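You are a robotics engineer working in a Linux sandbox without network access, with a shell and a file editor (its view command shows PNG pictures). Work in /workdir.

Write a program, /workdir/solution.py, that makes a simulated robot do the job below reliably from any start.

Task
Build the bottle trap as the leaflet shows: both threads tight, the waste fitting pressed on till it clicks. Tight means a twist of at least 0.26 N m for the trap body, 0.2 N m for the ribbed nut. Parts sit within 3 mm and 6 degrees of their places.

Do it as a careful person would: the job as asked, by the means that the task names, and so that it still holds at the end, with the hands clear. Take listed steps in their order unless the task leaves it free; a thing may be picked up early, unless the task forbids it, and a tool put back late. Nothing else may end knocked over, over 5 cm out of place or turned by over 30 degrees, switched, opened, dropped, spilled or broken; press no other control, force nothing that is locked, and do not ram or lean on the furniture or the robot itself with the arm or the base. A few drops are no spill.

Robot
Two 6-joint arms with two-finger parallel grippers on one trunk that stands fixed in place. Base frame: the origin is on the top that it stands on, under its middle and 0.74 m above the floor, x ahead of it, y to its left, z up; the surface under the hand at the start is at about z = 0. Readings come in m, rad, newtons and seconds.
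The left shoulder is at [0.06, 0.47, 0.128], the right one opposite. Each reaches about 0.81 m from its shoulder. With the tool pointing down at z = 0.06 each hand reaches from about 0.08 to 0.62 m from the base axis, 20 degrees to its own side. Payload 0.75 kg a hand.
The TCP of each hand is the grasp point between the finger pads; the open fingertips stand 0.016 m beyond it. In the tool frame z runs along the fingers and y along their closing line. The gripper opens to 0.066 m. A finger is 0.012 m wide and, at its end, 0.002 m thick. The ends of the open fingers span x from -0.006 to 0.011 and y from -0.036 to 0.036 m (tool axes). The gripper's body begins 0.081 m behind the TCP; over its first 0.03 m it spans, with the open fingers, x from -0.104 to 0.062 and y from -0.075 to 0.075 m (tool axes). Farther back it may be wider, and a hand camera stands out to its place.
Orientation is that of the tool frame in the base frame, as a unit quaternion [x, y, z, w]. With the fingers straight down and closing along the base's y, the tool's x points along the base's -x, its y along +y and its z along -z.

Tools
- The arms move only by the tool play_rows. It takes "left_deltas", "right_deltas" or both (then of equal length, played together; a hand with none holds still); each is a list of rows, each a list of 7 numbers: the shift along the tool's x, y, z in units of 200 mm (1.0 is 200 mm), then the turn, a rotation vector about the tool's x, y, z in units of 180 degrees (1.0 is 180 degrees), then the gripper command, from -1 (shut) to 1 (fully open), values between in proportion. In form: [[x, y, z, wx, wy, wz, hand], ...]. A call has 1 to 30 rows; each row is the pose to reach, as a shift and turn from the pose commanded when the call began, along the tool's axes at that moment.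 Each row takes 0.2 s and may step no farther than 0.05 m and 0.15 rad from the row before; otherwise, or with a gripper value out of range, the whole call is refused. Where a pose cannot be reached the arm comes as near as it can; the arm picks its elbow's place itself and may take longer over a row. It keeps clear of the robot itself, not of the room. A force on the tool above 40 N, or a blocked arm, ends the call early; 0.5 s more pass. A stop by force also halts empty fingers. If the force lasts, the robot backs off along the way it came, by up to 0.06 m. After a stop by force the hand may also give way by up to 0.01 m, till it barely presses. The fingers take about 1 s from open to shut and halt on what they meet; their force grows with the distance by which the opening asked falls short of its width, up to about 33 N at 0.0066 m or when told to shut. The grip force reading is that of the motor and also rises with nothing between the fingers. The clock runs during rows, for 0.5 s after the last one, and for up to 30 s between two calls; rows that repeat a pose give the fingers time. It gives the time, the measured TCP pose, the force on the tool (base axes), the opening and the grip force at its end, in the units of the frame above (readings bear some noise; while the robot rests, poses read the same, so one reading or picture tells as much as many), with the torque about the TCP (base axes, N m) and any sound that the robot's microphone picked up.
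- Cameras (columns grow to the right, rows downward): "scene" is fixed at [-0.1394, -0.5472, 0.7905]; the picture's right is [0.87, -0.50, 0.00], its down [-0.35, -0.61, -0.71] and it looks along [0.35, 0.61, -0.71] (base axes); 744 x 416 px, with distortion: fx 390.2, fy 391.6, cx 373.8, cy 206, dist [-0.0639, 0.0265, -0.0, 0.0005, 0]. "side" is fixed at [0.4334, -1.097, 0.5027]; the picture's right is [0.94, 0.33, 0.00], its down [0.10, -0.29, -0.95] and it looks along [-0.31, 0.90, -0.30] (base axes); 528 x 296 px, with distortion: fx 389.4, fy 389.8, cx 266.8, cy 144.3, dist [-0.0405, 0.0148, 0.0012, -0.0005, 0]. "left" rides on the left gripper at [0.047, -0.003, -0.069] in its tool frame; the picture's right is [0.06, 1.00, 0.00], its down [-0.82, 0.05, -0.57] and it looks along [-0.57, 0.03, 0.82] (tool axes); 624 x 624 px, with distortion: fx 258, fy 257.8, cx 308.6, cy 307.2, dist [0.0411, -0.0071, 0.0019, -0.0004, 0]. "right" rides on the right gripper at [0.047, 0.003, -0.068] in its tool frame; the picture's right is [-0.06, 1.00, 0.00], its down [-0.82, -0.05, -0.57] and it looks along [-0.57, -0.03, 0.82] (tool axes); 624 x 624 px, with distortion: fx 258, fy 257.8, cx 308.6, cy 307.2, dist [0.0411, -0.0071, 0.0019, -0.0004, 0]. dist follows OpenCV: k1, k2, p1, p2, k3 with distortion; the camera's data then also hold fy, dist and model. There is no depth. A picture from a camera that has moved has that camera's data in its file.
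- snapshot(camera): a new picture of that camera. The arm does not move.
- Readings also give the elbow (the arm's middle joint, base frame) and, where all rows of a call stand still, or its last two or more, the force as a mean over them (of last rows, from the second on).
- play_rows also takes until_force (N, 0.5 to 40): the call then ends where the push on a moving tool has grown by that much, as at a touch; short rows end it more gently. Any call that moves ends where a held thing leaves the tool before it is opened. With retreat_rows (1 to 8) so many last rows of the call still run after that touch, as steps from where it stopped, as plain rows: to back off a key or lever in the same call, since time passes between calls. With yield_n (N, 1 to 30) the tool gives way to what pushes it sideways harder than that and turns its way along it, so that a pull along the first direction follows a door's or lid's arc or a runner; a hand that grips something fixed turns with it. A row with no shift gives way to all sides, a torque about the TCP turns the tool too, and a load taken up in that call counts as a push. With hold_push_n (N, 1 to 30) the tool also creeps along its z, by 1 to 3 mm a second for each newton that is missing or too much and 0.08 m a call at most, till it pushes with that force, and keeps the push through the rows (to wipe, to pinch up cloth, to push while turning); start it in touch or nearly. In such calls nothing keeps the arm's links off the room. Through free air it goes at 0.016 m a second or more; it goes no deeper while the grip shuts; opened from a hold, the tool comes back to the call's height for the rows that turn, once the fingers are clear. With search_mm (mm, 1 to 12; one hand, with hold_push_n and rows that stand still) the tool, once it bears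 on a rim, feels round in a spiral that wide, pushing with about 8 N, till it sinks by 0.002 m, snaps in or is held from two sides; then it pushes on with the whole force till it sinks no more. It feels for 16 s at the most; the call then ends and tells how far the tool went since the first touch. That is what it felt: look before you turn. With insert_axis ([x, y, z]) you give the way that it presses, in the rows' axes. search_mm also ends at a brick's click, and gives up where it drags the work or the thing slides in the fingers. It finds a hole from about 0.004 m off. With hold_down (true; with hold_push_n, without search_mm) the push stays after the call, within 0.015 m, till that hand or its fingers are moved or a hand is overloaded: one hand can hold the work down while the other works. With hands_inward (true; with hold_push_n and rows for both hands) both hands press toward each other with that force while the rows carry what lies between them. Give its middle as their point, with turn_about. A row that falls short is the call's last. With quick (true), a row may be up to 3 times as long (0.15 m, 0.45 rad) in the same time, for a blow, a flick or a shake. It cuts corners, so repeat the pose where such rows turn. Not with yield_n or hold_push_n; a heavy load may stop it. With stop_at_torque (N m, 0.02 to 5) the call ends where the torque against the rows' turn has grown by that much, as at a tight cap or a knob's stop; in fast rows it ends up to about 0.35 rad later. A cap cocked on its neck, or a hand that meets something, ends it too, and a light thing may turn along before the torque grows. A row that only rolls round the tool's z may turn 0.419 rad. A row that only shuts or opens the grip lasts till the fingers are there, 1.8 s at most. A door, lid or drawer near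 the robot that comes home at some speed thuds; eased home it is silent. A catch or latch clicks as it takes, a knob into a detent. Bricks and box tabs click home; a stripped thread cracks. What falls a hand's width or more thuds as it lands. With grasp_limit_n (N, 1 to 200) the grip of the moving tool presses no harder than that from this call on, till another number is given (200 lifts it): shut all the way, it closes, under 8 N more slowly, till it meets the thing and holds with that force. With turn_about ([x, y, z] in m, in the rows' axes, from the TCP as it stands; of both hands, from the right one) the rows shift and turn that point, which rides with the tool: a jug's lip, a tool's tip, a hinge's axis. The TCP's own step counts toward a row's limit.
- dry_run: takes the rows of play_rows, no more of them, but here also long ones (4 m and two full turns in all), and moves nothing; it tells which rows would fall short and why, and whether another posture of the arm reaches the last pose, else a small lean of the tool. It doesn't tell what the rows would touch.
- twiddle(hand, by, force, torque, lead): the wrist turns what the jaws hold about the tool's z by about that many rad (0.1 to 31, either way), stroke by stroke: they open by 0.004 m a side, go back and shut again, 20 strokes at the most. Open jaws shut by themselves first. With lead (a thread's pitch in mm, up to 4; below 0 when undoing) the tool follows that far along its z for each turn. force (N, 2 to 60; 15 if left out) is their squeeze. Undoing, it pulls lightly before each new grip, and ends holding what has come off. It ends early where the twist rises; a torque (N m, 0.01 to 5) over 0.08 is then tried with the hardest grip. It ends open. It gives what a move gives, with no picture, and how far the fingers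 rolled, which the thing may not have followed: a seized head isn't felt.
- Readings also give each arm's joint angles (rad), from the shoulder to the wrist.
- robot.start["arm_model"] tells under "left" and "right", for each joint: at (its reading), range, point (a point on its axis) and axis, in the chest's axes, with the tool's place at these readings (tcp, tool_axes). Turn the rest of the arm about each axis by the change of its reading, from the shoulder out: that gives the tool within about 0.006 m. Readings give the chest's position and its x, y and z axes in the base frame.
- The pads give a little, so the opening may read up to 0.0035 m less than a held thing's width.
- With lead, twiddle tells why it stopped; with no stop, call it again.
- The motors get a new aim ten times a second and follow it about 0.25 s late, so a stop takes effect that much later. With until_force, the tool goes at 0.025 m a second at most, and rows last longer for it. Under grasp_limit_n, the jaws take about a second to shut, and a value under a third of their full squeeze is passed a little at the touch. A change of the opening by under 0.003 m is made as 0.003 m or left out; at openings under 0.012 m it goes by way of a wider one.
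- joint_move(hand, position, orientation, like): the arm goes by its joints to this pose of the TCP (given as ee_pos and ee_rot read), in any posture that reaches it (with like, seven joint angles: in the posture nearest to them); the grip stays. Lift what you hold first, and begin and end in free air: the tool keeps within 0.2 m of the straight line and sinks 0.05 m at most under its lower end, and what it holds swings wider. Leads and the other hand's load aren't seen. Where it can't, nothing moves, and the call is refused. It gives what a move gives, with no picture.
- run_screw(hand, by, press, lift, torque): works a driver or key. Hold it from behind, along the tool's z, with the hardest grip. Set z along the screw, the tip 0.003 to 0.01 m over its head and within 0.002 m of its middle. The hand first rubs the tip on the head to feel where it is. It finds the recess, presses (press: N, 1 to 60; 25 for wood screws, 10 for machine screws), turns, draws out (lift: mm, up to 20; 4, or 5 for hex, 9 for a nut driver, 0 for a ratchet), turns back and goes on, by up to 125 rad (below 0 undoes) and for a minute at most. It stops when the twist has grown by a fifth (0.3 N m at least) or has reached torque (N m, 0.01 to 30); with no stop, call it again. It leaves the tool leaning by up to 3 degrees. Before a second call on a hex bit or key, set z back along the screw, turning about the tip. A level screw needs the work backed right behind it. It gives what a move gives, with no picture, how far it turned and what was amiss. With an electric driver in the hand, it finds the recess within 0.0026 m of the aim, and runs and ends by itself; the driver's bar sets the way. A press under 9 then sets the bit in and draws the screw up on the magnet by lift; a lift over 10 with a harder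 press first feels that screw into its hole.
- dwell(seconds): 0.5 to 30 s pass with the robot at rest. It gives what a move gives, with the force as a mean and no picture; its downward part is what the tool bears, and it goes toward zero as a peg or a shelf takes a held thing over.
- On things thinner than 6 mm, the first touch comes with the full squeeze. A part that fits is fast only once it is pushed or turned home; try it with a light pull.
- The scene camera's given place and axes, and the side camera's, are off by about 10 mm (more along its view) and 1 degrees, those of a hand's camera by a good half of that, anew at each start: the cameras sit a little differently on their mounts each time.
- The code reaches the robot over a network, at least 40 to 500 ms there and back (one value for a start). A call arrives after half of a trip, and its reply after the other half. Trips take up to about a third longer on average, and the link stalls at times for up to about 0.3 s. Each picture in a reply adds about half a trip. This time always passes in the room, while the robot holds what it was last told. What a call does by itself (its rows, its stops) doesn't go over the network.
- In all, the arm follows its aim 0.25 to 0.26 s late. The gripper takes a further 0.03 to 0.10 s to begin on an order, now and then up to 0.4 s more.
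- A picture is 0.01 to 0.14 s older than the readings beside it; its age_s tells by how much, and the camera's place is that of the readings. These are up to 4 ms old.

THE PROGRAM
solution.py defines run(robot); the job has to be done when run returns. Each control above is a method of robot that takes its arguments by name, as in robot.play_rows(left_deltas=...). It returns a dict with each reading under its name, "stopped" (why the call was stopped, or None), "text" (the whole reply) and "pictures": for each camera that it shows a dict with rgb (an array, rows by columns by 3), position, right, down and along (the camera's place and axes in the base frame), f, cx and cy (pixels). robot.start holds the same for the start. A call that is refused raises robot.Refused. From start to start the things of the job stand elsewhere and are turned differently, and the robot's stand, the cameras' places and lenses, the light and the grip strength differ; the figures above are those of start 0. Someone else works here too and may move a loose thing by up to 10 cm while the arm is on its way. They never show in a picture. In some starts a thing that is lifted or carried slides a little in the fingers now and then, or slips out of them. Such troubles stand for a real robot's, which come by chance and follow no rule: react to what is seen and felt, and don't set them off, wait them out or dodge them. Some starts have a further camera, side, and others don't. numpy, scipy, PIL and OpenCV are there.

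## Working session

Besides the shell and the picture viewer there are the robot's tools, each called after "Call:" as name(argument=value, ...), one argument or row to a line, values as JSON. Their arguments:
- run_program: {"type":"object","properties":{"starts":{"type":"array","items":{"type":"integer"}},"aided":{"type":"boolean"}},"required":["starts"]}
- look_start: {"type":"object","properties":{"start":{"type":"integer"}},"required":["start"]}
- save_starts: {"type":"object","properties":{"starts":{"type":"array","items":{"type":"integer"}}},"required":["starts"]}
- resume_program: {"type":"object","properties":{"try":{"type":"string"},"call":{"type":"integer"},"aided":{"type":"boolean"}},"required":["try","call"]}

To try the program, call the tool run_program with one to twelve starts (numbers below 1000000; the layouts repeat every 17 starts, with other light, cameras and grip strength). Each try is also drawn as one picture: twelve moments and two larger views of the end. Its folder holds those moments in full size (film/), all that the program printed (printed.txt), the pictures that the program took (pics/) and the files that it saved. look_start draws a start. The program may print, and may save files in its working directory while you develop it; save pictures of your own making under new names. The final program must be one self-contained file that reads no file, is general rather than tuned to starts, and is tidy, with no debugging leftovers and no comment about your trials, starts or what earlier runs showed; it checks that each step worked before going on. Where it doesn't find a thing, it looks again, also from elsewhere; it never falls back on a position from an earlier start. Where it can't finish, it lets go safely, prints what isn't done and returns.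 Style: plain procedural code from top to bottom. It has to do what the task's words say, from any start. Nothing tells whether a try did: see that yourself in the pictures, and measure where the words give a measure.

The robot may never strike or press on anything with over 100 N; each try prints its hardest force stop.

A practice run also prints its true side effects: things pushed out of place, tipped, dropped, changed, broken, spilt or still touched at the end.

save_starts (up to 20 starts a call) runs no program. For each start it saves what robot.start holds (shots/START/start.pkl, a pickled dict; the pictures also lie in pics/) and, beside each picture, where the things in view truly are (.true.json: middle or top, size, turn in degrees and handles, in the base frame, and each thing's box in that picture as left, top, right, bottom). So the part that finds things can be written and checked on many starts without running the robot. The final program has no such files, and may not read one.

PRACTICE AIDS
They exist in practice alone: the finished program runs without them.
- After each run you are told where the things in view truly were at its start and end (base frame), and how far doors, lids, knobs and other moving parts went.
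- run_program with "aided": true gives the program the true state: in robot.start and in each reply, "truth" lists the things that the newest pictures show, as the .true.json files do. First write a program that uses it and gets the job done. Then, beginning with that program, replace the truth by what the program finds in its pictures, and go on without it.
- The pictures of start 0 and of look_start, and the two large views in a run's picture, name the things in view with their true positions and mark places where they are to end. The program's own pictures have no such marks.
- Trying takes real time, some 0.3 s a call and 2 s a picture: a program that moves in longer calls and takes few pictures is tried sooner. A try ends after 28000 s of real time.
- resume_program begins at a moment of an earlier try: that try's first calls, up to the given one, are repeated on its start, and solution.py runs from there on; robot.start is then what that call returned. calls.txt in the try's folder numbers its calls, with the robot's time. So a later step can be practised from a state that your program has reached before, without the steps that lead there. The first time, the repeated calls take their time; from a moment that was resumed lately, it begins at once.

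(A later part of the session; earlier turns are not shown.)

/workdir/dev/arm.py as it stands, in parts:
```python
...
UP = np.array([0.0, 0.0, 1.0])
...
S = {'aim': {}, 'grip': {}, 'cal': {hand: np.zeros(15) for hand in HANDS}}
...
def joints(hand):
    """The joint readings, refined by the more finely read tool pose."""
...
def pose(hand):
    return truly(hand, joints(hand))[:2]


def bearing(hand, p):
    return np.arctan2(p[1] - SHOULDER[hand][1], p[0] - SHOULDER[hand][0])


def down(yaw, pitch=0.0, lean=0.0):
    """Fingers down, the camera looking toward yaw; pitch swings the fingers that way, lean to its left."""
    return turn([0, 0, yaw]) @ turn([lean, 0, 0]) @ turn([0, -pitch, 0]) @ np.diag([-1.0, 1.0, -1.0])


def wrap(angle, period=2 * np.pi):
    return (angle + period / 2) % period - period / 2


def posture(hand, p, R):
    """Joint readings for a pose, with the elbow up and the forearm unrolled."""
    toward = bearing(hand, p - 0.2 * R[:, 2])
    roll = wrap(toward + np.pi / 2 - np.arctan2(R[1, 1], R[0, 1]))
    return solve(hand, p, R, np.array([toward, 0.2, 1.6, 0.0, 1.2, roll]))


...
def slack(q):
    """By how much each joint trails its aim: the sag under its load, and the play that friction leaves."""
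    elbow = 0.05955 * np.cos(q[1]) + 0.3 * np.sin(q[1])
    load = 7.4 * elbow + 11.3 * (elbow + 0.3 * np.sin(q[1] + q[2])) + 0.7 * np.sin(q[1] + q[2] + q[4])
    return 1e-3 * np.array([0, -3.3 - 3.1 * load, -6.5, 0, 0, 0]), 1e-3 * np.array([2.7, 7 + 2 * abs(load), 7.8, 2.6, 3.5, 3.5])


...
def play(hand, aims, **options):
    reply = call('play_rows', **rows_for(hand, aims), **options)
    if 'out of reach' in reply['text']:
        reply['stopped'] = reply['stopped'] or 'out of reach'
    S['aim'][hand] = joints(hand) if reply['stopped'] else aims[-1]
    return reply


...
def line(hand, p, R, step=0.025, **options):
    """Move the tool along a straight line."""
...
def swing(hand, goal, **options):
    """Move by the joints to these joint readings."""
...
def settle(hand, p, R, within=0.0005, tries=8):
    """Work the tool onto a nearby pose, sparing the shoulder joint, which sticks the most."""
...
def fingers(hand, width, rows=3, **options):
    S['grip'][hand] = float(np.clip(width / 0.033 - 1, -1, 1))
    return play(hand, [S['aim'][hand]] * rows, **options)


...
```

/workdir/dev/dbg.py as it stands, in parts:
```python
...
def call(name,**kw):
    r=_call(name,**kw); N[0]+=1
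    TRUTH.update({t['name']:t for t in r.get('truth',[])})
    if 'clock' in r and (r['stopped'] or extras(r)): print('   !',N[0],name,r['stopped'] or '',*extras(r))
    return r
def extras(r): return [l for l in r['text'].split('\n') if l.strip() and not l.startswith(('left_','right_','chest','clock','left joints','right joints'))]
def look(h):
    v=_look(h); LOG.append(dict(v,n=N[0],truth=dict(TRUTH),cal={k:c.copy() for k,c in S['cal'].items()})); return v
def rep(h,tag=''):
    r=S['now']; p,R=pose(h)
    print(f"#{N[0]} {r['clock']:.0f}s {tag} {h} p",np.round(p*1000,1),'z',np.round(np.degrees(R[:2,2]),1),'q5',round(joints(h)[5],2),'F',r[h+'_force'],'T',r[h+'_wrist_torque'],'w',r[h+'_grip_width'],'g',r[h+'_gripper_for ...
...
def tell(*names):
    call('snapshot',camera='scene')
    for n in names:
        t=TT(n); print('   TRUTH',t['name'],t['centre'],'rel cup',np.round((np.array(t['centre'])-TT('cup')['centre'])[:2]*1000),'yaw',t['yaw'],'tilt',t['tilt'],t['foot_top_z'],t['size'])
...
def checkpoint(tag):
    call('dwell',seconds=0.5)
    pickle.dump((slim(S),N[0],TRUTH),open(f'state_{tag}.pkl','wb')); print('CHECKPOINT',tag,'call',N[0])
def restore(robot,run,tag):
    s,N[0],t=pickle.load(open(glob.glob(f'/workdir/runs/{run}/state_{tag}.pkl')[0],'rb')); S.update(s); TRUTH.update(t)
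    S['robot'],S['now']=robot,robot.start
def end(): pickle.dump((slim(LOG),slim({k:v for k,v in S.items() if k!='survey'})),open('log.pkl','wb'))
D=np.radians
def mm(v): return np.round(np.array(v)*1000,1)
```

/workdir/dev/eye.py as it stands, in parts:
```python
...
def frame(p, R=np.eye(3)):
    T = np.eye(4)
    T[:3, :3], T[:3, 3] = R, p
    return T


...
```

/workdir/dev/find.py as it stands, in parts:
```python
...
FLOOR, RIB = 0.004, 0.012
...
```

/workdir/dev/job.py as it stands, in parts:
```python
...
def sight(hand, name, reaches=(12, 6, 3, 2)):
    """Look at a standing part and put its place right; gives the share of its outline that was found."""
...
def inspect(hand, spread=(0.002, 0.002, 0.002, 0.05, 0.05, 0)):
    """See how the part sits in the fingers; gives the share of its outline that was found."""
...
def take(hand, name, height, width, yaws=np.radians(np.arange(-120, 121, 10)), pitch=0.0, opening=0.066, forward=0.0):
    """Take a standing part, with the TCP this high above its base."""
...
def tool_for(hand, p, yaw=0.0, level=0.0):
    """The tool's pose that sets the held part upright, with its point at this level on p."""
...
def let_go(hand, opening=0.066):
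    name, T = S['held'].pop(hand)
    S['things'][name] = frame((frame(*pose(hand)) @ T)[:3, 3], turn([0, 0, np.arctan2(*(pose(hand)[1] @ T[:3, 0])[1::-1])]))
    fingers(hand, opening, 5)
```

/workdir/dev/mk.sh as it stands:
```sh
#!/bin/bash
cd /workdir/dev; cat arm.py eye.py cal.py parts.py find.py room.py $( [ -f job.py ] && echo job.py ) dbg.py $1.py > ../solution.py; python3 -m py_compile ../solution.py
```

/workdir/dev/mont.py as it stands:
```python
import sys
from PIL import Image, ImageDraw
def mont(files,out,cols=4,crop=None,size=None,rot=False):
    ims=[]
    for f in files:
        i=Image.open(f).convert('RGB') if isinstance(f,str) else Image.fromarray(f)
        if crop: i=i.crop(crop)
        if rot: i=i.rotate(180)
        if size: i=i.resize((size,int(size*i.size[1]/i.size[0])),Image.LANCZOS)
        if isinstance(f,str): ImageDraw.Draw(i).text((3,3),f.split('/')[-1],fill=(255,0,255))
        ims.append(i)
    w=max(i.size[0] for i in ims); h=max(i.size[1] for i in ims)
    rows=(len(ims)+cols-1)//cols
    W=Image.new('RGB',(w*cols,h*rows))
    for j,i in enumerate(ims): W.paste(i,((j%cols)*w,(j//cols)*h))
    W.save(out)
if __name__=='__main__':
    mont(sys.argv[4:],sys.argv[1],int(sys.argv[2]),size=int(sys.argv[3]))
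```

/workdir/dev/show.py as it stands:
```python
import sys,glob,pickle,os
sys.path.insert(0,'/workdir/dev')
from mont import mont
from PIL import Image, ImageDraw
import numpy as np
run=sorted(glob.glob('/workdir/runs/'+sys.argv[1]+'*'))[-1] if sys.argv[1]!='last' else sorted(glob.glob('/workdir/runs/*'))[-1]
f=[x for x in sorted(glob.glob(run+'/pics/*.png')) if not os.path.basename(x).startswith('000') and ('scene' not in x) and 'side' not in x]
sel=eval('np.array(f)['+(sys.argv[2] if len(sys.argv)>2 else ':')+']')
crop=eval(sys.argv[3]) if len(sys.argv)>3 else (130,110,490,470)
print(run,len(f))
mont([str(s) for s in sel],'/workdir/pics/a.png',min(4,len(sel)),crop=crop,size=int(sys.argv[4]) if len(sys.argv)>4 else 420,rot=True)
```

Call:
resume_program(
  try="014_start5",
  call=101,
  aided=true,
)

```text
start 5: the program ran to its end; ended at 347 s after 49 calls; force stops 0; side effects: none; picture: runs/016_start5/film.png
truly, at the start (base frame, m): sediment cup middle [0.101, 0.011, 0.024], turned -77.0 degrees; sealing ring middle [0.04, 0.226, 0.014], turned -84.0 degrees; dip tube middle [0.213, 0.241, 0.067], turned -133.0 degrees; rubber washer middle [0.084, -0.204, 0.015], turned -75.0 degrees; waste strainer middle [0.248, -0.213, 0.021], turned -100.0 degrees; trap body middle [0.132, 0.262, 0.043], turned -84.0 degrees; ribbed nut middle [0.123, -0.297, 0.017], turned -86.0 degrees; waste fitting middle [0.158, -0.183, 0.027], turned 138.0 degrees; trap leaflet middle [0.482, 0.052, 0.133], turned -77.0 degrees; trap parts tray middle [0.11, 0.233, 0.009], turned -84.0 degrees; waste parts tray middle [0.163, -0.229, 0.007], turned -75.0 degrees
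truly, at the end (base frame, m): sediment cup middle [0.146, -0.003, 0.024], turned -21.0 degrees; sealing ring middle [0.041, 0.224, 0.014], turned -88.0 degrees; dip tube middle [0.213, 0.241, 0.067], turned -133.0 degrees; rubber washer middle [0.084, -0.204, 0.015], turned -75.0 degrees; waste strainer middle [0.248, -0.213, 0.021], turned -100.0 degrees; trap body middle [0.132, 0.262, 0.043], turned -84.0 degrees; ribbed nut middle [0.123, -0.297, 0.017], turned -86.0 degrees; waste fitting middle [0.158, -0.183, 0.027], turned 138.0 degrees; trap parts tray middle [0.11, 0.233, 0.009], turned -84.0 degrees; waste parts tray middle [0.163, -0.229, 0.007], turned -75.0 degrees
   yaw -50 merit 0.0015
   sight cup [98.4 11.   0.8] moved [-0.1 -0.   0.3] 0.71
   sight cup [98.3 10.7  1. ] moved [-0.  -0.4  0.2] 0.67
   miss [-0.9 -1.6  1. ] False
#118 297s shut left p [97.5  8.9 38. ] z [-0.1  0.1] q5 0.81 F [0.9, 1.6, 3.9] T [0.37, 0.12, 0.01] w 0.0549 g 32.6
   held cup [ 2.4  0.5 37. ] tilt [-0.5 -0.5] moved [0.7 0.3 0. ] 0.68
#122 304s  left p [143.2  -2.1  48.7] z [-0.5 -0.5] q5 -0.06 F [-3.6, 16.6, 0.3] T [-0.05, 0.02, 0.01] w 0.0546 g 32.4
#123 306s down left p [144.5  -4.6  48.3] z [-0.7 -1.9] q5 -0.06 F [-0.8, -7.5, 22.0] T [0.63, 0.05, 0.05] w 0.0549 g 32.6
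   sight cup [144.2  -3.3   0.3] moved [0.  0.1 0.3] 0.75
   TRUTH sediment cup [0.146, -0.003, 0.024] rel cup [0. 0.] yaw -21.0 tilt 0 [0.0, 0.048] [0.056, 0.056, 0.048]
CHECKPOINT cup call 129
   yaw 81 merit 0.0172
   sight ring [ 38.7 226.8  11.9] moved [ 0.5  0.4 -0.1] 0.82
   sight ring [ 38.8 226.6  12.1] moved [ 0.1 -0.2  0.2] 0.8
   miss [ 0.  -0.3 -0.2] True
#140 334s shut left p [ 41.9 226.   24. ] z [0.2 0.2] q5 -1.46 F [-1.8, 0.6, 6.4] T [0.42, -0.03, 0.02] w 0.0561 g 1.1
#143 338s  left p [ 42.  226.1  23.3] z [0.2 0.1] q5 -1.46 F [-2.0, -3.1, 7.0] T [0.42, -0.08, -0.03] w 0.0528 g 1.1
#146 343s  left p [ 42.3 223.5  55.6] z [0. 0.] q5 -1.45 F [-2.2, -1.4, -10.5] T [-0.43, 0.0, 0.02] w 0.0525 g 0.1
   held ring [ 3.  -0.1 12.6] tilt [-0.2  0.4] moved [-0.1 -0.1 -0.2] 0.17
   TRUTH sealing ring [0.041, 0.224, 0.014] rel cup [-105.  227.] yaw -88.0 tilt 0 [0.012, 0.016] [0.057, 0.057, 0.004]
CHECKPOINT ring_held call 150
```

```bash
cd /workdir; python3 dev/show.py 016 ":" "(110,90,510,490)" 480; cat runs/016_start5/calls.txt | sed -n 118,128p
```

```text
/workdir/runs/016_start5 9
118 297.0 s play_rows
119 298.5 s play_rows
120 300.4 s dwell
121 300.7 s snapshot
122 304.0 s play_rows
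123 306.3 s play_rows
124 308.4 s play_rows
125 310.3 s play_rows
126 312.1 s dwell
127 312.5 s snapshot
128 313.1 s snapshot
```

View /workdir/pics/a.png

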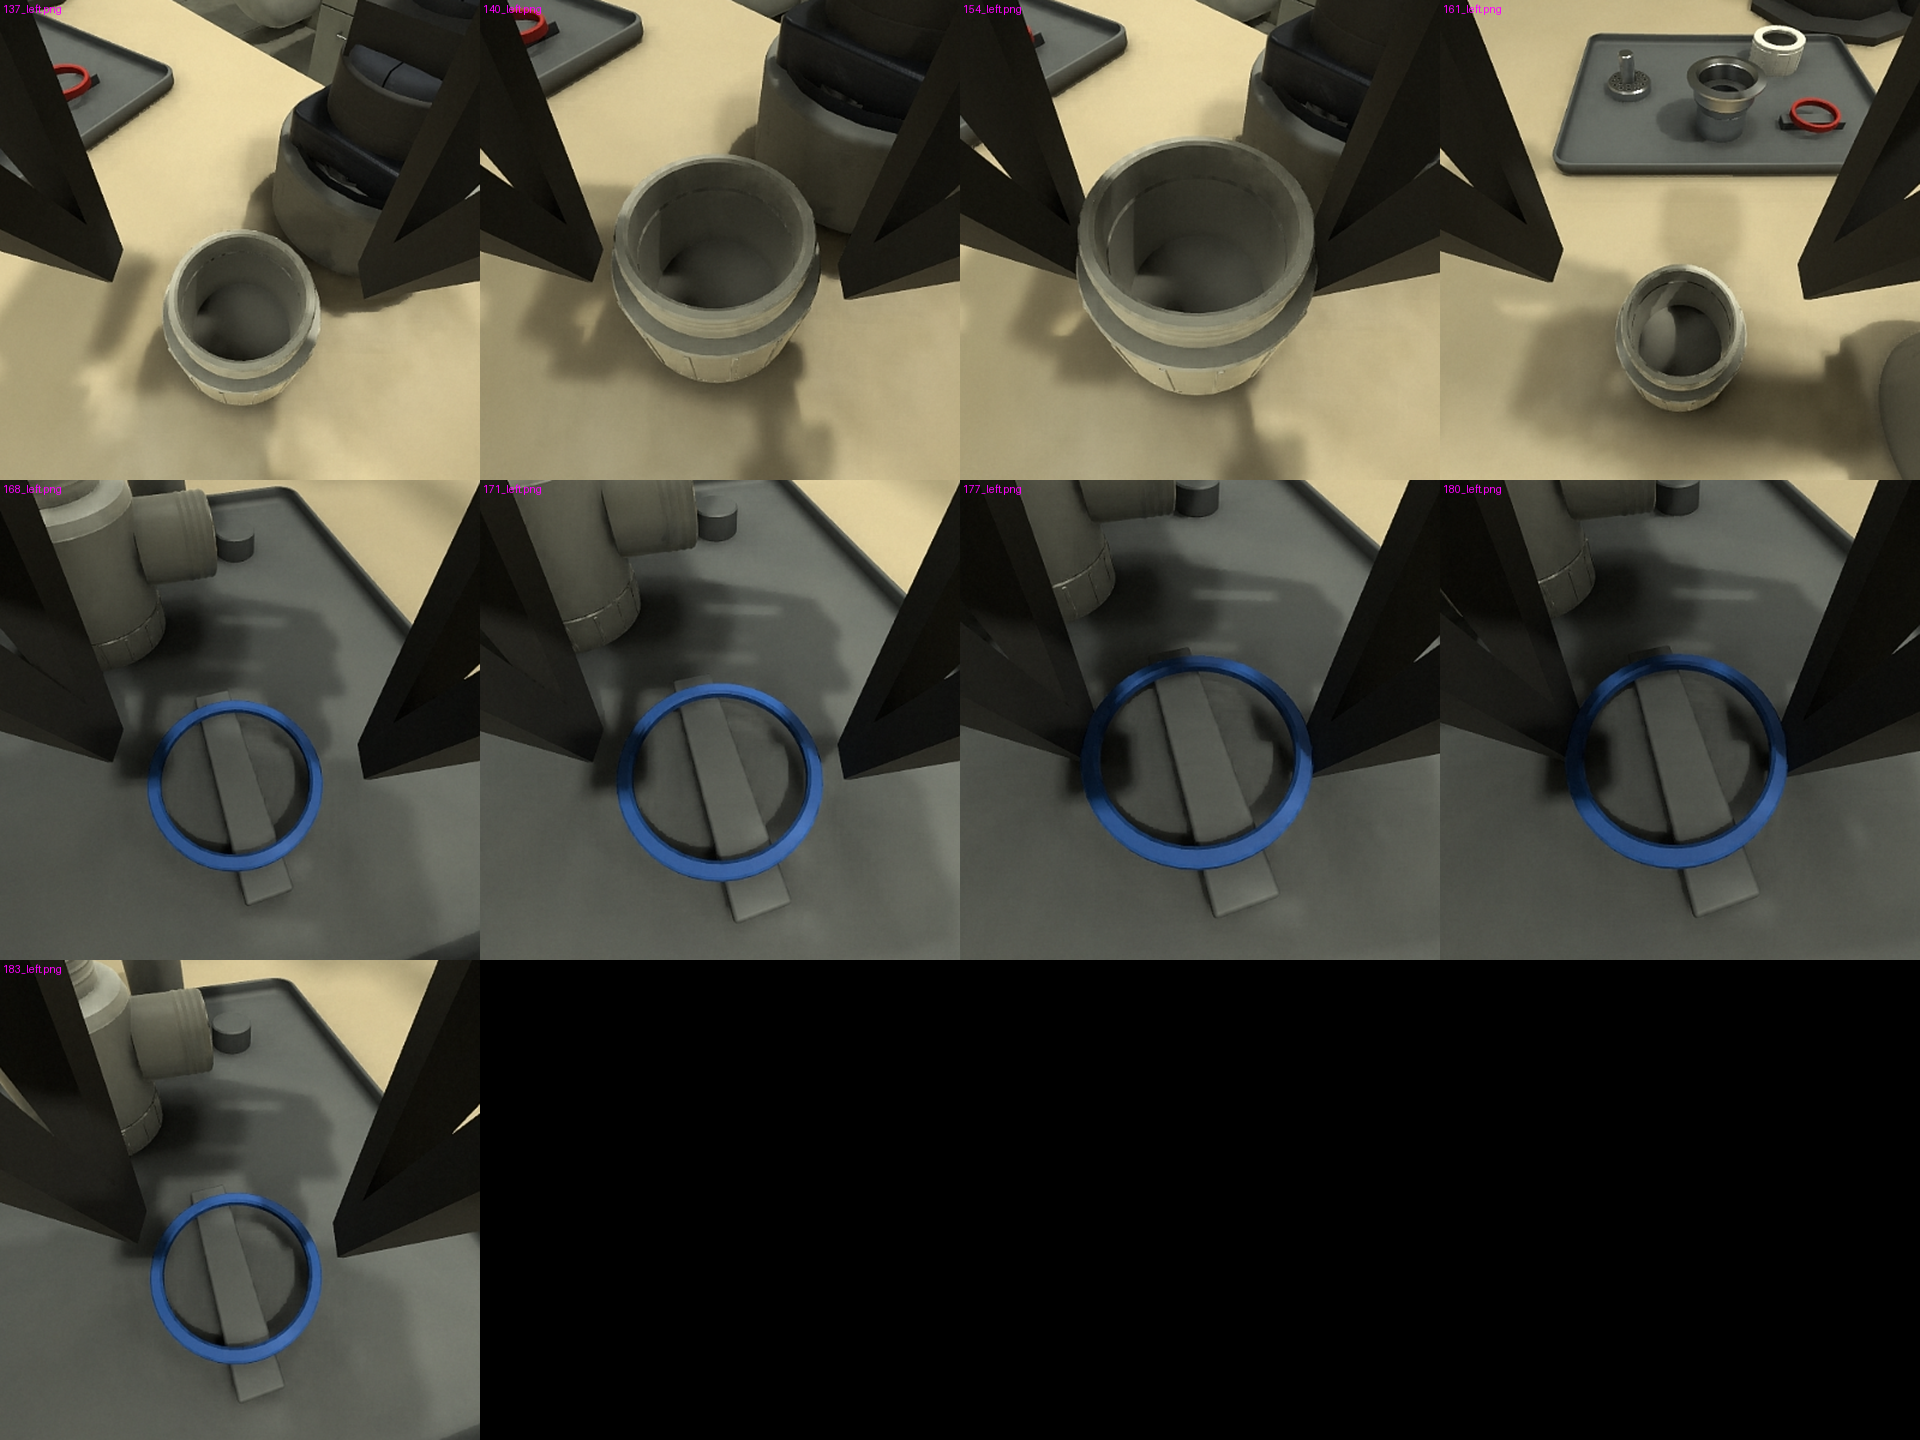

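```bash
cd /workdir; cat >> dev/dbg.py <<'E'
def lag(h):
    q=joints(h); sag,band=slack(q); print('      q',q,'aim-q-sag',mm(S['aim'][h]-q-sag),'band',mm(band))
E
cat > dev/e4.py <<'E'
def run(robot):
  try:
    restore(robot,'014_start5','survey'); S['held']={}
    h='left'
    p,R=take(h,'cup',0.036,0.0)
    line(h,p+UP*0.015,R); inspect(h)
    p,R=tool_for(h,np.array([0.145,0,0.012]))
    line(h,p,R); rep(h); lag(h); tell('cup'); inspect(h); rep(h)
    line(h,p-UP*0.013,R,0.003); rep(h,'down'); lag(h); tell('cup'); inspect(h); rep(h); lag(h)
    call('dwell',seconds=3); rep(h); lag(h)
  finally: end()
E
dev/mk.sh e4
```

```text
(no output)
```

Call:
resume_program(
  try="014_start5",
  call=101,
  aided=true,
)

```text
start 5: the program ran to its end; ended at 316 s after 29 calls; force stops 0; side effects: trap cup is still touched; picture: runs/017_start5/film.png
truly, at the start (base frame, m): sediment cup middle [0.101, 0.011, 0.024], turned -77.0 degrees; sealing ring middle [0.04, 0.226, 0.014], turned -84.0 degrees; dip tube middle [0.213, 0.241, 0.067], turned -133.0 degrees; rubber washer middle [0.084, -0.204, 0.015], turned -75.0 degrees; waste strainer middle [0.248, -0.213, 0.021], turned -100.0 degrees; trap body middle [0.132, 0.262, 0.043], turned -84.0 degrees; ribbed nut middle [0.123, -0.297, 0.017], turned -86.0 degrees; waste fitting middle [0.158, -0.183, 0.027], turned 138.0 degrees; trap leaflet middle [0.482, 0.052, 0.133], turned -77.0 degrees; trap parts tray middle [0.11, 0.233, 0.009], turned -84.0 degrees; waste parts tray middle [0.163, -0.229, 0.007], turned -75.0 degrees
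truly, at the end (base frame, m): sediment cup middle [0.148, 0.0, 0.024], turned -21.0 degrees; sealing ring middle [0.04, 0.226, 0.014], turned -84.0 degrees; dip tube middle [0.213, 0.241, 0.067], turned -133.0 degrees; rubber washer middle [0.084, -0.204, 0.015], turned -75.0 degrees; waste strainer middle [0.248, -0.213, 0.021], turned -100.0 degrees; trap body middle [0.132, 0.262, 0.043], turned -84.0 degrees; ribbed nut middle [0.123, -0.297, 0.017], turned -86.0 degrees; waste fitting middle [0.158, -0.183, 0.027], turned 138.0 degrees; waste parts tray middle [0.163, -0.229, 0.007], turned -75.0 degrees; trap parts tray middle [0.11, 0.233, 0.009], turned -84.0 degrees; trap leaflet middle [0.482, 0.052, 0.133], turned -77.0 degrees
   yaw -50 merit 0.0015
   sight cup [98.4 11.   0.9] moved [-0.  -0.1  0.3] 0.72
   sight cup [98.5 11.   1.1] moved [0.1 0.  0.3] 0.67
   miss [-1.  -1.1  0.8] False
#118 297s shut left p [97.7  9.7 37.9] z [-0.1  0.6] q5 0.81 F [-1.2, 5.2, 1.3] T [0.14, 0.07, 0.08] w 0.0549 g 32.8
   held cup [ 1.4  0.6 36.6] tilt [-0.2 -0.8] moved [ 0.2  0.3 -0.2] 0.68
#122 304s  left p [144.4  -1.4  48.6] z [-1.  -0.4] q5 -0.05 F [-3.5, 15.1, -0.1] T [-0.25, -0.13, -0.08] w 0.0549 g 32.3
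      q [-1.389  0.521  1.435 -0.003  1.176 -0.052] aim-q-sag [ 2.4 21.5 -9.1  2.5  5.  -4.8] band [ 2.7 20.8  7.8  2.6  3.5  3.5]
   TRUTH sediment cup [0.146, 0.0, 0.035] rel cup [0. 0.] yaw -21.0 tilt 1 [0.01, 0.059] [0.056, 0.056, 0.048]
   held cup [ 1.3  0.5 36.7] tilt [-0.1 -0.7] moved [-0.1 -0.1  0. ] 0.76
#125 306s  left p [144.6  -1.7  48.7] z [-1.  -0.4] q5 -0.05 F [-3.2, 13.0, -0.4] T [-0.22, -0.14, -0.08] w 0.0549 g 33.1
#126 309s down left p [145.8  -1.2  37.9] z [-0.7 -0.3] q5 -0.06 F [1.2, -9.6, 13.4] T [0.62, -0.1, 0.1] w 0.0549 g 33.2
      q [-1.388  0.535  1.449  0.003  1.148 -0.059] aim-q-sag [ 1.1 24.6  9.6  1.3 -8.1  2. ] band [ 2.7 20.9  7.8  2.6  3.5  3.5]
   TRUTH sediment cup [0.148, 0.0, 0.024] rel cup [0. 0.] yaw -21.0 tilt 0 [0.0, 0.048] [0.056, 0.056, 0.048]
   held cup [ 1.5  0.6 36.6] tilt [-0.5 -0.9] moved [ 0.2  0.1 -0.1] 0.74
#129 312s  left p [145.8  -1.3  37.9] z [-0.6 -0.5] q5 -0.06 F [1.7, -8.0, 13.4] T [0.62, -0.08, 0.11] w 0.0549 g 32.9
      q [-1.389  0.535  1.45   0.003  1.145 -0.059] aim-q-sag [ 1.3 25.4  8.1  0.9 -5.3  2.1] band [ 2.7 20.9  7.8  2.6  3.5  3.5]
#130 316s  left p [145.9  -1.3  37.8] z [-0.5 -0.5] q5 -0.06 F [0.1, -5.0, 12.2] T [0.56, -0.06, 0.09] w 0.0549 g 33.3
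      q [-1.389  0.534  1.452  0.005  1.143 -0.059] aim-q-sag [ 1.6 26.1  6.6 -0.6 -3.2  1.7] band [ 2.7 20.8  7.8  2.6  3.5  3.5]
```

```bash
cd /workdir; ls runs/016_start5/film; python3 -c "
import sys,glob; sys.path.insert(0,'dev')
from mont import mont
f=sorted(glob.glob('runs/016_start5/film/*.png'))
from PIL import Image
print(Image.open(f[0]).size)
mont(f[:9],'pics/a.png',3,size=640)"
```

```text
00_261s.png
01_276s.png
02_276s.png
03_292s.png
04_308s.png
05_308s.png
06_313s.png
07_313s.png
08_330s.png
09_345s.png
10_345s.png
11_347s.png
(640, 400)
```

View /workdir/pics/a.png

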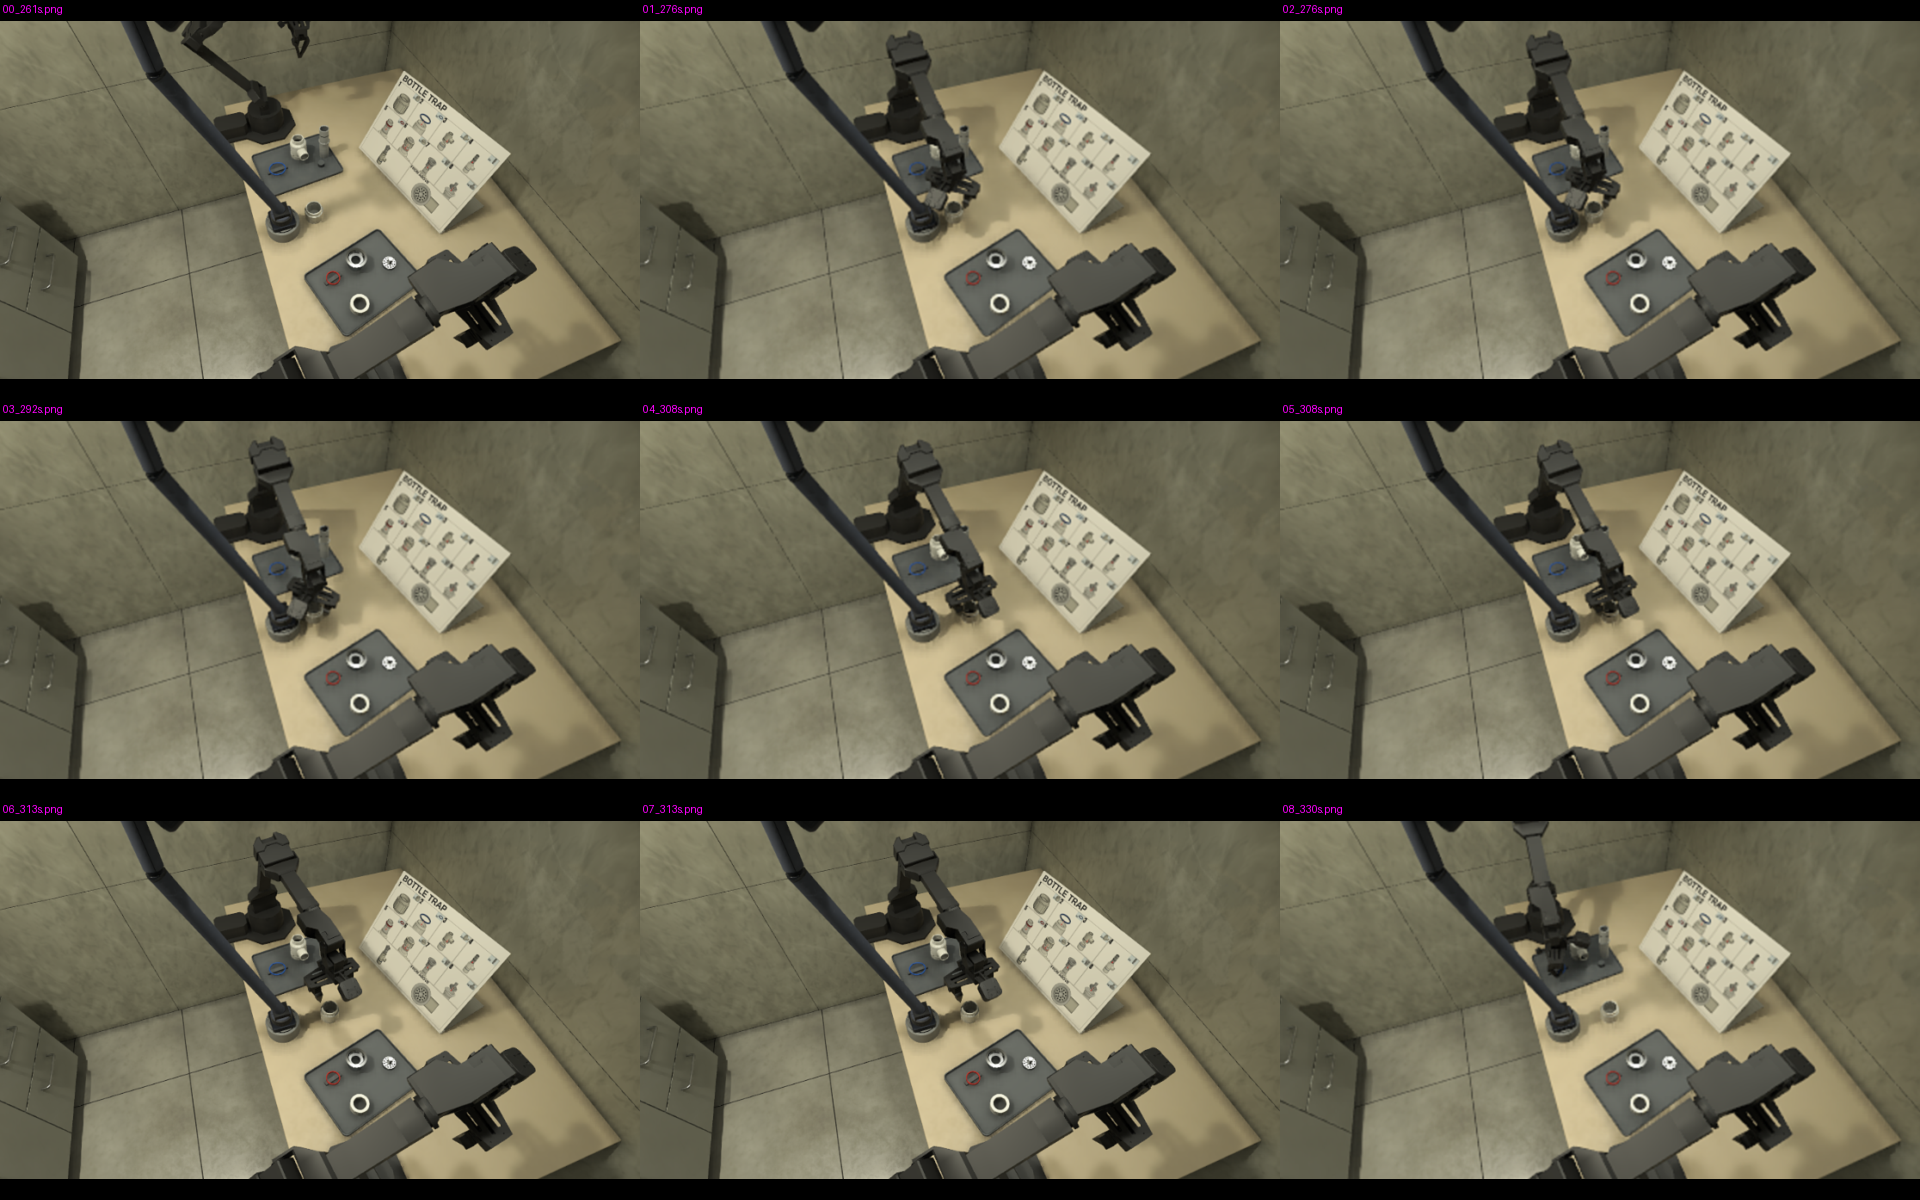

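```bash
cd /workdir; cat > dev/e5.py <<'E'
def run(robot):
  try:
    restore(robot,'014_start5','survey'); S['held']={'left':('cup',frame([0.0024,0.0005,0.037],np.diag([-1.,1,-1])))}
    h='left'; rep(h); tell('cup'); inspect(h,(0.002,0.002,0.008,0.05,0.05,0)); rep(h)
  finally: end()
E
dev/mk.sh e5
```

```text
(no output)
```

Call:
resume_program(
  try="016_start5",
  call=123,
  aided=true,
)

```text
start 5: the program ran to its end; ended at 309 s after 3 calls; force stops 0; side effects: trap cup is still touched; picture: runs/018_start5/film.png
truly, at the start (base frame, m): sediment cup middle [0.101, 0.011, 0.024], turned -77.0 degrees; sealing ring middle [0.04, 0.226, 0.014], turned -84.0 degrees; dip tube middle [0.213, 0.241, 0.067], turned -133.0 degrees; rubber washer middle [0.084, -0.204, 0.015], turned -75.0 degrees; waste strainer middle [0.248, -0.213, 0.021], turned -100.0 degrees; trap body middle [0.132, 0.262, 0.043], turned -84.0 degrees; ribbed nut middle [0.123, -0.297, 0.017], turned -86.0 degrees; waste fitting middle [0.158, -0.183, 0.027], turned 138.0 degrees; trap leaflet middle [0.482, 0.052, 0.133], turned -77.0 degrees; trap parts tray middle [0.11, 0.233, 0.009], turned -84.0 degrees; waste parts tray middle [0.163, -0.229, 0.007], turned -75.0 degrees
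truly, at the end (base frame, m): sediment cup middle [0.147, 0.0, 0.024], turned -21.0 degrees; sealing ring middle [0.04, 0.226, 0.014], turned -84.0 degrees; dip tube middle [0.213, 0.241, 0.067], turned -133.0 degrees; rubber washer middle [0.084, -0.204, 0.015], turned -75.0 degrees; waste strainer middle [0.248, -0.213, 0.021], turned -100.0 degrees; trap body middle [0.132, 0.262, 0.043], turned -84.0 degrees; ribbed nut middle [0.123, -0.297, 0.017], turned -86.0 degrees; waste fitting middle [0.158, -0.183, 0.027], turned 138.0 degrees; waste parts tray middle [0.163, -0.229, 0.007], turned -75.0 degrees; trap parts tray middle [0.11, 0.233, 0.009], turned -84.0 degrees; trap leaflet middle [0.482, 0.052, 0.133], turned -77.0 degrees
#101 306s  left p [145.4  -1.7  38.7] z [-0.6 -0.6] q5 -0.06 F [-2.0, -2.1, 12.8] T [0.63, -0.23, 0.03] w 0.0549 g 32.6
   TRUTH sediment cup [0.147, 0.0, 0.024] rel cup [0. 0.] yaw -21.0 tilt 1 [0.0, 0.049] [0.056, 0.056, 0.048]
   held cup [ 2.5  0.4 37. ] tilt [-0.8 -0.5] moved [ 0.1 -0.1  0. ] 0.75
#104 309s  left p [145.6  -1.8  38.6] z [-0.7 -0.7] q5 -0.06 F [-0.5, -8.2, 12.5] T [0.64, -0.21, 0.07] w 0.0549 g 32.9
```

```bash
cd /workdir; cat > dev/e5.py <<'E'
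def run(robot):
  try:
    restore(robot,'016_start5','cup')
    h='left'
    tray=S['things'][h]; T=S['things']['ring']
    a=np.arctan2(tray[1,1],tray[0,1])-bearing(h,T[:3,3])
    for w in (0.054,0.052,0.049):
        p,R=take(h,'ring',0.011,w,[wrap(a+k*np.pi+d) for k in (0,1) for d in D([-20,-10,0,10,20])],forward=0.003)
        line(h,p+UP*0.012,R,0.002); rep(h); inspect(h); tell('ring')
        line(h,p,R,0.003); let_go(h); S['things']['ring'][2,3]=RIB
    line(h,p+UP*0.03,R); sight(h,'ring'); fingers(h,0.016,6)
    p=S['things']['ring'][:3,3]+UP*0.016+R[:,1]*0.0266-R[:,0]*0.003
    line(h,p+UP*0.01,R); look(h); line(h,p,R,0.003); print(settle(h,p,R)); look(h)
    S['held'][h]='ring',np.linalg.inv(frame(*pose(h)))@S['things'].pop('ring')
    fingers(h,0,6); rep(h); line(h,p+UP*0.03,R,0.005); inspect(h); tell('ring')
    checkpoint('wall')
  finally: end()
E
dev/mk.sh e5
```

```text
(no output)
```

Call:
resume_program(
  try="016_start5",
  call=129,
  aided=true,
)

```text
start 5: the program ran to its end; ended at 453 s after 88 calls; force stops 1, the hardest at 56 N; side effects: trap seal is still touched; picture: runs/019_start5/film.png
truly, at the start (base frame, m): sediment cup middle [0.101, 0.011, 0.024], turned -77.0 degrees; sealing ring middle [0.04, 0.226, 0.014], turned -84.0 degrees; dip tube middle [0.213, 0.241, 0.067], turned -133.0 degrees; rubber washer middle [0.084, -0.204, 0.015], turned -75.0 degrees; waste strainer middle [0.248, -0.213, 0.021], turned -100.0 degrees; trap body middle [0.132, 0.262, 0.043], turned -84.0 degrees; ribbed nut middle [0.123, -0.297, 0.017], turned -86.0 degrees; waste fitting middle [0.158, -0.183, 0.027], turned 138.0 degrees; trap leaflet middle [0.482, 0.052, 0.133], turned -77.0 degrees; trap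 parts tray middle [0.11, 0.233, 0.009], turned -84.0 degrees; waste parts tray middle [0.163, -0.229, 0.007], turned -75.0 degrees
truly, at the end (base frame, m): sediment cup middle [0.147, 0.0, 0.024], turned -21.0 degrees; sealing ring middle [0.041, 0.217, 0.052], turned -89.0 degrees; dip tube middle [0.213, 0.241, 0.067], turned -133.0 degrees; rubber washer middle [0.084, -0.204, 0.015], turned -75.0 degrees; waste strainer middle [0.248, -0.213, 0.021], turned -100.0 degrees; trap body middle [0.132, 0.262, 0.043], turned -84.0 degrees; ribbed nut middle [0.123, -0.297, 0.017], turned -86.0 degrees; waste fitting middle [0.158, -0.183, 0.027], turned 138.0 degrees; trap parts tray middle [0.11, 0.233, 0.009], turned -84.0 degrees; waste parts tray middle [0.163, -0.229, 0.007], turned -75.0 degrees
! 182 play_rows  stops so far: 1, the hardest at 56 N
   ! 183 play_rows  stops so far: 1, the hardest at 56 N
   ! 184 play_rows  stops so far: 1, the hardest at 56 N
   ! 185 play_rows  stops so far: 1, the hardest at 56 N
   ! 186 play_rows  stops so far: 1, the hardest at 56 N
   ! 187 play_rows  stops so far: 1, the hardest at 56 N
   ! 188 play_rows  stops so far: 1, the hardest at 56 N
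   miss [-0.  -0.4  0.7] False
   ! 189 play_rows  stops so far: 1, the hardest at 56 N
#189 409s shut left p [ 41.2 222.   23.3] z [-0.  -0.1] q5 -1.46 F [0.8, 0.4, 4.8] T [0.03, 0.02, 0.08] w 0.0492 g 0.3
   ! 190 play_rows  stops so far: 1, the hardest at 56 N
#190 412s  left p [ 41.4 218.4  38. ] z [-0.2 -0.7] q5 -1.45 F [-0.9, -1.9, -11.1] T [-0.41, -0.06, -0.05] w 0.0489 g 0.1
   ! 191 dwell  stops so far: 1, the hardest at 56 N
   held ring [ 2.3  1.  12. ] tilt [0.8 0.3] moved [-0.8  0.9  0.4] 0.23
   TRUTH sealing ring [0.039, 0.216, 0.013] rel cup [-108.  216.] yaw -89.0 tilt 15 [0.003, 0.023] [0.057, 0.057, 0.004]
   ! 194 play_rows  stops so far: 1, the hardest at 56 N
   ! 195 play_rows  stops so far: 1, the hardest at 56 N
   ! 196 play_rows  stops so far: 1, the hardest at 56 N
   ! 197 dwell  stops so far: 1, the hardest at 56 N
   sight ring [ 39.4 219.8  11.9] moved [-0.4  1.  -0.1] 0.35
   ! 199 play_rows  stops so far: 1, the hardest at 56 N
   ! 200 play_rows  stops so far: 1, the hardest at 56 N
   ! 201 dwell  stops so far: 1, the hardest at 56 N
   ! 203 play_rows  stops so far: 1, the hardest at 56 N
   ! 204 play_rows  stops so far: 1, the hardest at 56 N
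   ! 205 play_rows  stops so far: 1, the hardest at 56 N
   ! 206 play_rows  stops so far: 1, the hardest at 56 N
   ! 207 play_rows  stops so far: 1, the hardest at 56 N
   ! 208 play_rows  stops so far: 1, the hardest at 56 N
   ! 209 play_rows  stops so far: 1, the hardest at 56 N
True
   ! 210 dwell  stops so far: 1, the hardest at 56 N
   ! 212 play_rows  stops so far: 1, the hardest at 56 N
#212 446s  left p [ 49.4 245.5  28.1] z [ 0.  -0.1] q5 -1.43 F [-0.4, -0.6, 3.0] T [0.01, 0.04, 0.03] w 0.0018 g 32.9
   ! 213 play_rows  stops so far: 1, the hardest at 56 N
   ! 214 dwell  stops so far: 1, the hardest at 56 N
   held ring [  3.1 -26.7  16.8] tilt [-1.3 -2.2] moved [-0.2  0.   0.2] 0.54
   TRUTH sealing ring [0.041, 0.217, 0.052] rel cup [-106.  217.] yaw -89.0 tilt 3 [0.048, 0.056] [0.057, 0.057, 0.004]
   ! 217 dwell  stops so far: 1, the hardest at 56 N
CHECKPOINT wall call 217
```

```bash
cd /workdir; python3 dev/show.py last "[2,5,8,10,11,12]" "(110,90,510,490)" 480
```

```text
/workdir/runs/019_start5 13
```

View /workdir/pics/a.png

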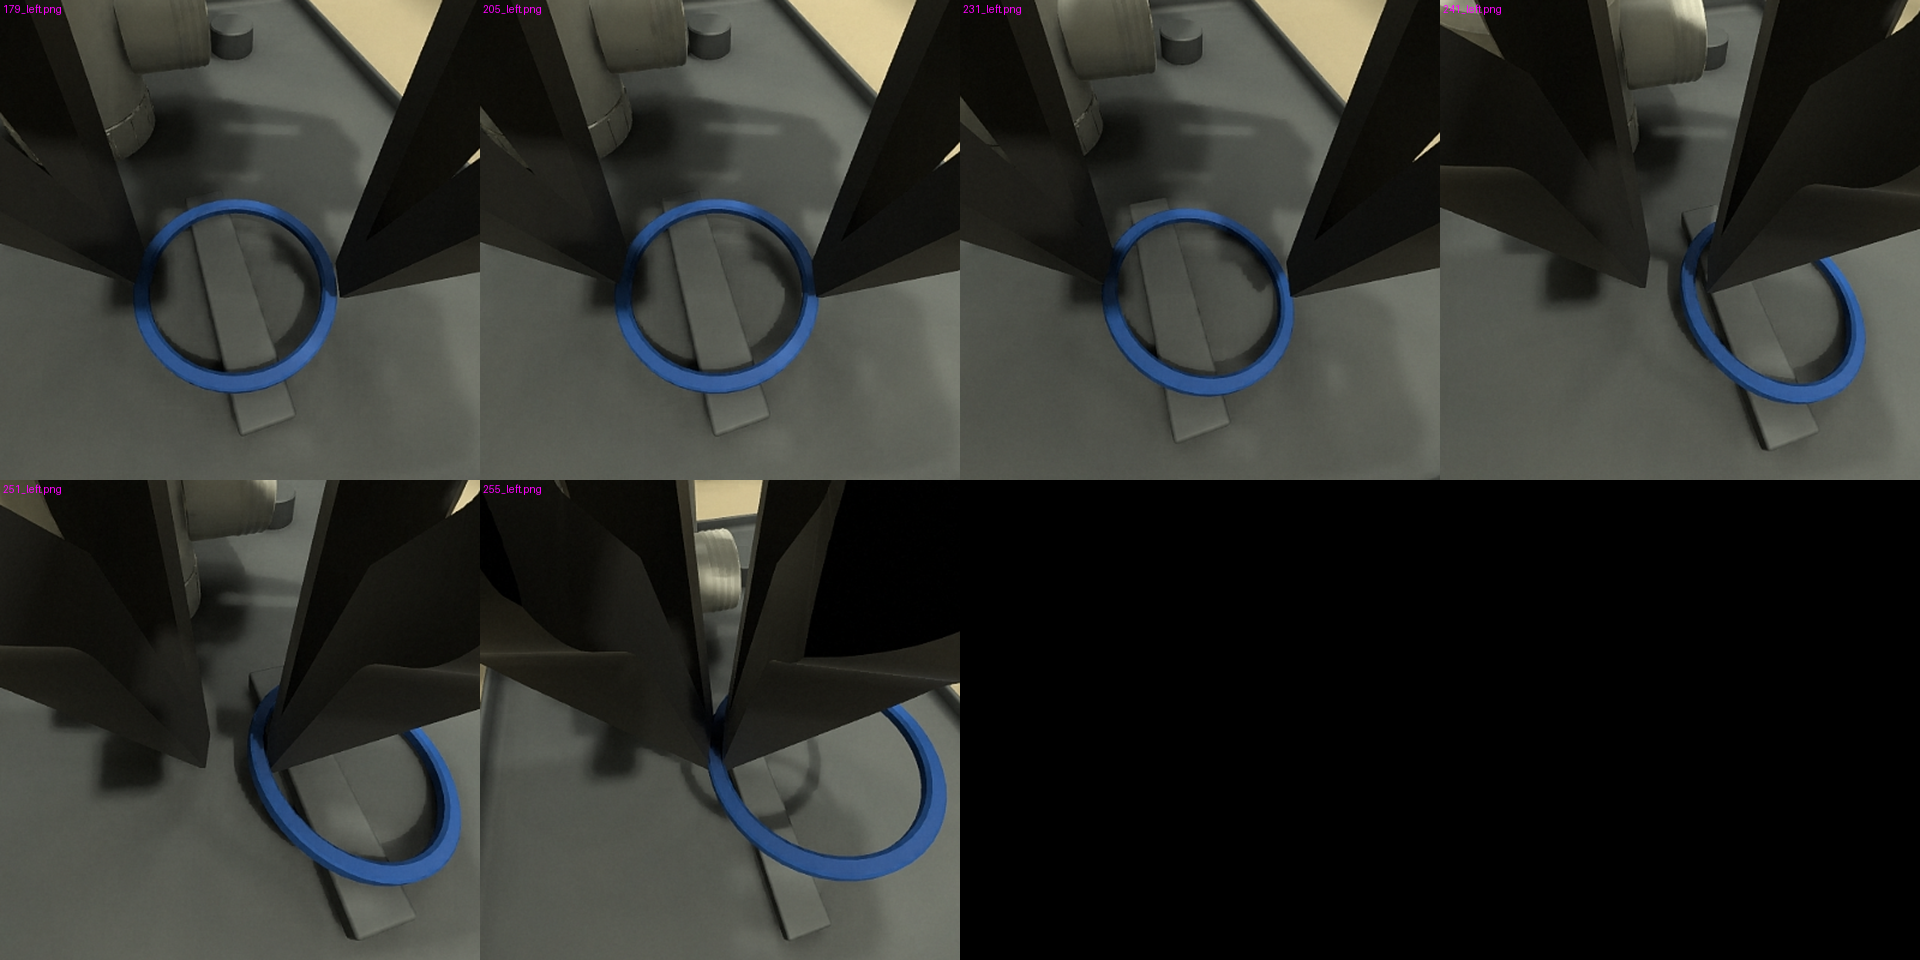

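```bash
cd /workdir; grep -v "stops so far" runs/019_start5/printed.txt | cut -c1-250; grep -m2 "stops so far" runs/019_start5/printed.txt; sed -i "s/'left joints','right joints'/'left joints','right joints','stops so far'/" dev/dbg.py
```

```text
   yaw 81 merit 0.0172
   sight ring [ 38.8 226.7  11.9] moved [ 0.6  0.4 -0.1] 0.81
   sight ring [ 38.5 226.7  12.1] moved [-0.2  0.   0.2] 0.8
   miss [-0.2 -0.2  0.4] True
#139 332s shut left p [ 41.3 226.1  23. ] z [ 0.2 -0. ] q5 -1.46 F [1.1, 2.5, 5.5] T [0.06, -0.01, 0.0] w 0.0543 g 1.3
#140 335s  left p [ 40.9 224.3  35.4] z [ 0.1 -0.1] q5 -1.46 F [-1.6, -1.0, -10.8] T [-0.46, 0.02, 0.03] w 0.054 g 0.2
   held ring [ 3.7  0.5 13.1] tilt [-1.9 -0.3] moved [0.9 0.5 1.7] 0.36
   TRUTH sealing ring [0.04, 0.224, 0.014] rel cup [-107.  224.] yaw -85.0 tilt 0 [0.012, 0.016] [0.057, 0.057, 0.004]
   yaw 81 merit 0.0172
   sight ring [ 38.7 225.   11.9] moved [ 0.4 -1.9 -0.1] 0.83
   sight ring [ 38.5 225.1  12. ] moved [-0.2  0.1  0.1] 0.81
   miss [ 0.7 -1.2  0.2] False
#164 371s shut left p [ 42.6 222.3  23.8] z [0.2 0.1] q5 -1.45 F [-0.8, 9.3, -1.3] T [-0.39, -0.05, -0.02] w 0.0522 g 0.5
#165 373s  left p [ 41.  223.   35.2] z [ 0.1 -0.1] q5 -1.46 F [1.8, -1.0, -10.4] T [-0.39, -0.01, -0.06] w 0.0519 g 0.0
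   held ring [ 3.8  0.2 12.9] tilt [-1.8  0. ] moved [-0.2  0.2  1.7] 0.36
   TRUTH sealing ring [0.04, 0.223, 0.014] rel cup [-107.  223.] yaw -88.0 tilt 0 [0.012, 0.016] [0.057, 0.057, 0.004]
   yaw 81 merit 0.0172
   sight ring [ 38.2 222.8  11.8] moved [ 1.4 -1.  -0.2] 0.81
   sight ring [ 38.3 222.9  12. ] moved [0.1 0.1 0.3] 0.78
   miss [-0.  -0.4  0.7] False
#189 409s shut left p [ 41.2 222.   23.3] z [-0.  -0.1] q5 -1.46 F [0.8, 0.4, 4.8] T [0.03, 0.02, 0.08] w 0.0492 g 0.3
#190 412s  left p [ 41.4 218.4  38. ] z [-0.2 -0.7] q5 -1.45 F [-0.9, -1.9, -11.1] T [-0.41, -0.06, -0.05] w 0.0489 g 0.1
   held ring [ 2.3  1.  12. ] tilt [0.8 0.3] moved [-0.8  0.9  0.4] 0.23
   TRUTH sealing ring [0.039, 0.216, 0.013] rel cup [-108.  216.] yaw -89.0 tilt 15 [0.003, 0.023] [0.057, 0.057, 0.004]
   sight ring [ 39.4 219.8  11.9] moved [-0.4  1.  -0.1] 0.35
True
#212 446s  left p [ 49.4 245.5  28.1] z [ 0.  -0.1] q5 -1.43 F [-0.4, -0.6, 3.0] T [0.01, 0.04, 0.03] w 0.0018 g 32.9
   held ring [  3.1 -26.7  16.8] tilt [-1.3 -2.2] moved [-0.2  0.   0.2] 0.54
   TRUTH sealing ring [0.041, 0.217, 0.052] rel cup [-106.  217.] yaw -89.0 tilt 3 [0.048, 0.056] [0.057, 0.057, 0.004]
CHECKPOINT wall call 217
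   ! 169 play_rows stopped in row 6 (left hand): the force on the tool passed its limit at 56 N (the readings are from after the stop); the commanded pose is now the measured one stops so far: 1, the hardest at 56 N stopped in row 6 (left hand): the force on the tool passed its limit at 56 N (the readings are from after the stop); the commanded pose is now the measured one
   ! 170 play_rows  stops so far: 1, the hardest at 56 N
```

```bash
cd /workdir; cat > dev/e6.py <<'E'
def run(robot):
  try:
    restore(robot,'016_start5','cup')
    h='left'; rng=np.random.default_rng(0)
    p=np.array([0.15,0,0.13]); R=down(bearing(h,p)); q=posture(h,p,R); sag,band=slack(q)
    pats={'none':[0]*2,'fast':[a*(-1)**k for k,a in enumerate(np.linspace(2.6,0.6,16))]+[0],
      'slow':[a*(-1)**k for k,a in enumerate(np.linspace(1.6,0.5,12)) for _ in (0,1)]+[0],
      'slow3':[a*(-1)**k for k,a in enumerate(np.linspace(1.4,0.6,8)) for _ in (0,1,2)]+[0]}
    for name,pat in pats.items():
        E=[];X=[]
        for k in range(6):
            d=rng.choice([-1,1],6)*0.012
            swing(h,q+d); swing(h,q); e0=joints(h)-q
            play(h,[q+sag+band*a*np.array([1,1,-1,1,1,1]) for a in pat])
            e=joints(h)-q; x=pose(h)[0]-p
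            call('dwell',seconds=3); print(name,np.sign(d),mm(e0),mm(e),mm(joints(h)-q-e),mm(x)); E.append(e); X.append(x)
        print(name,'mean',mm(np.mean(E,0)),'sd',mm(np.std(E,0)),'xyz sd',mm(np.std(X,0)))
  finally: end()
E
dev/mk.sh e6
```

```text
(no output)
```

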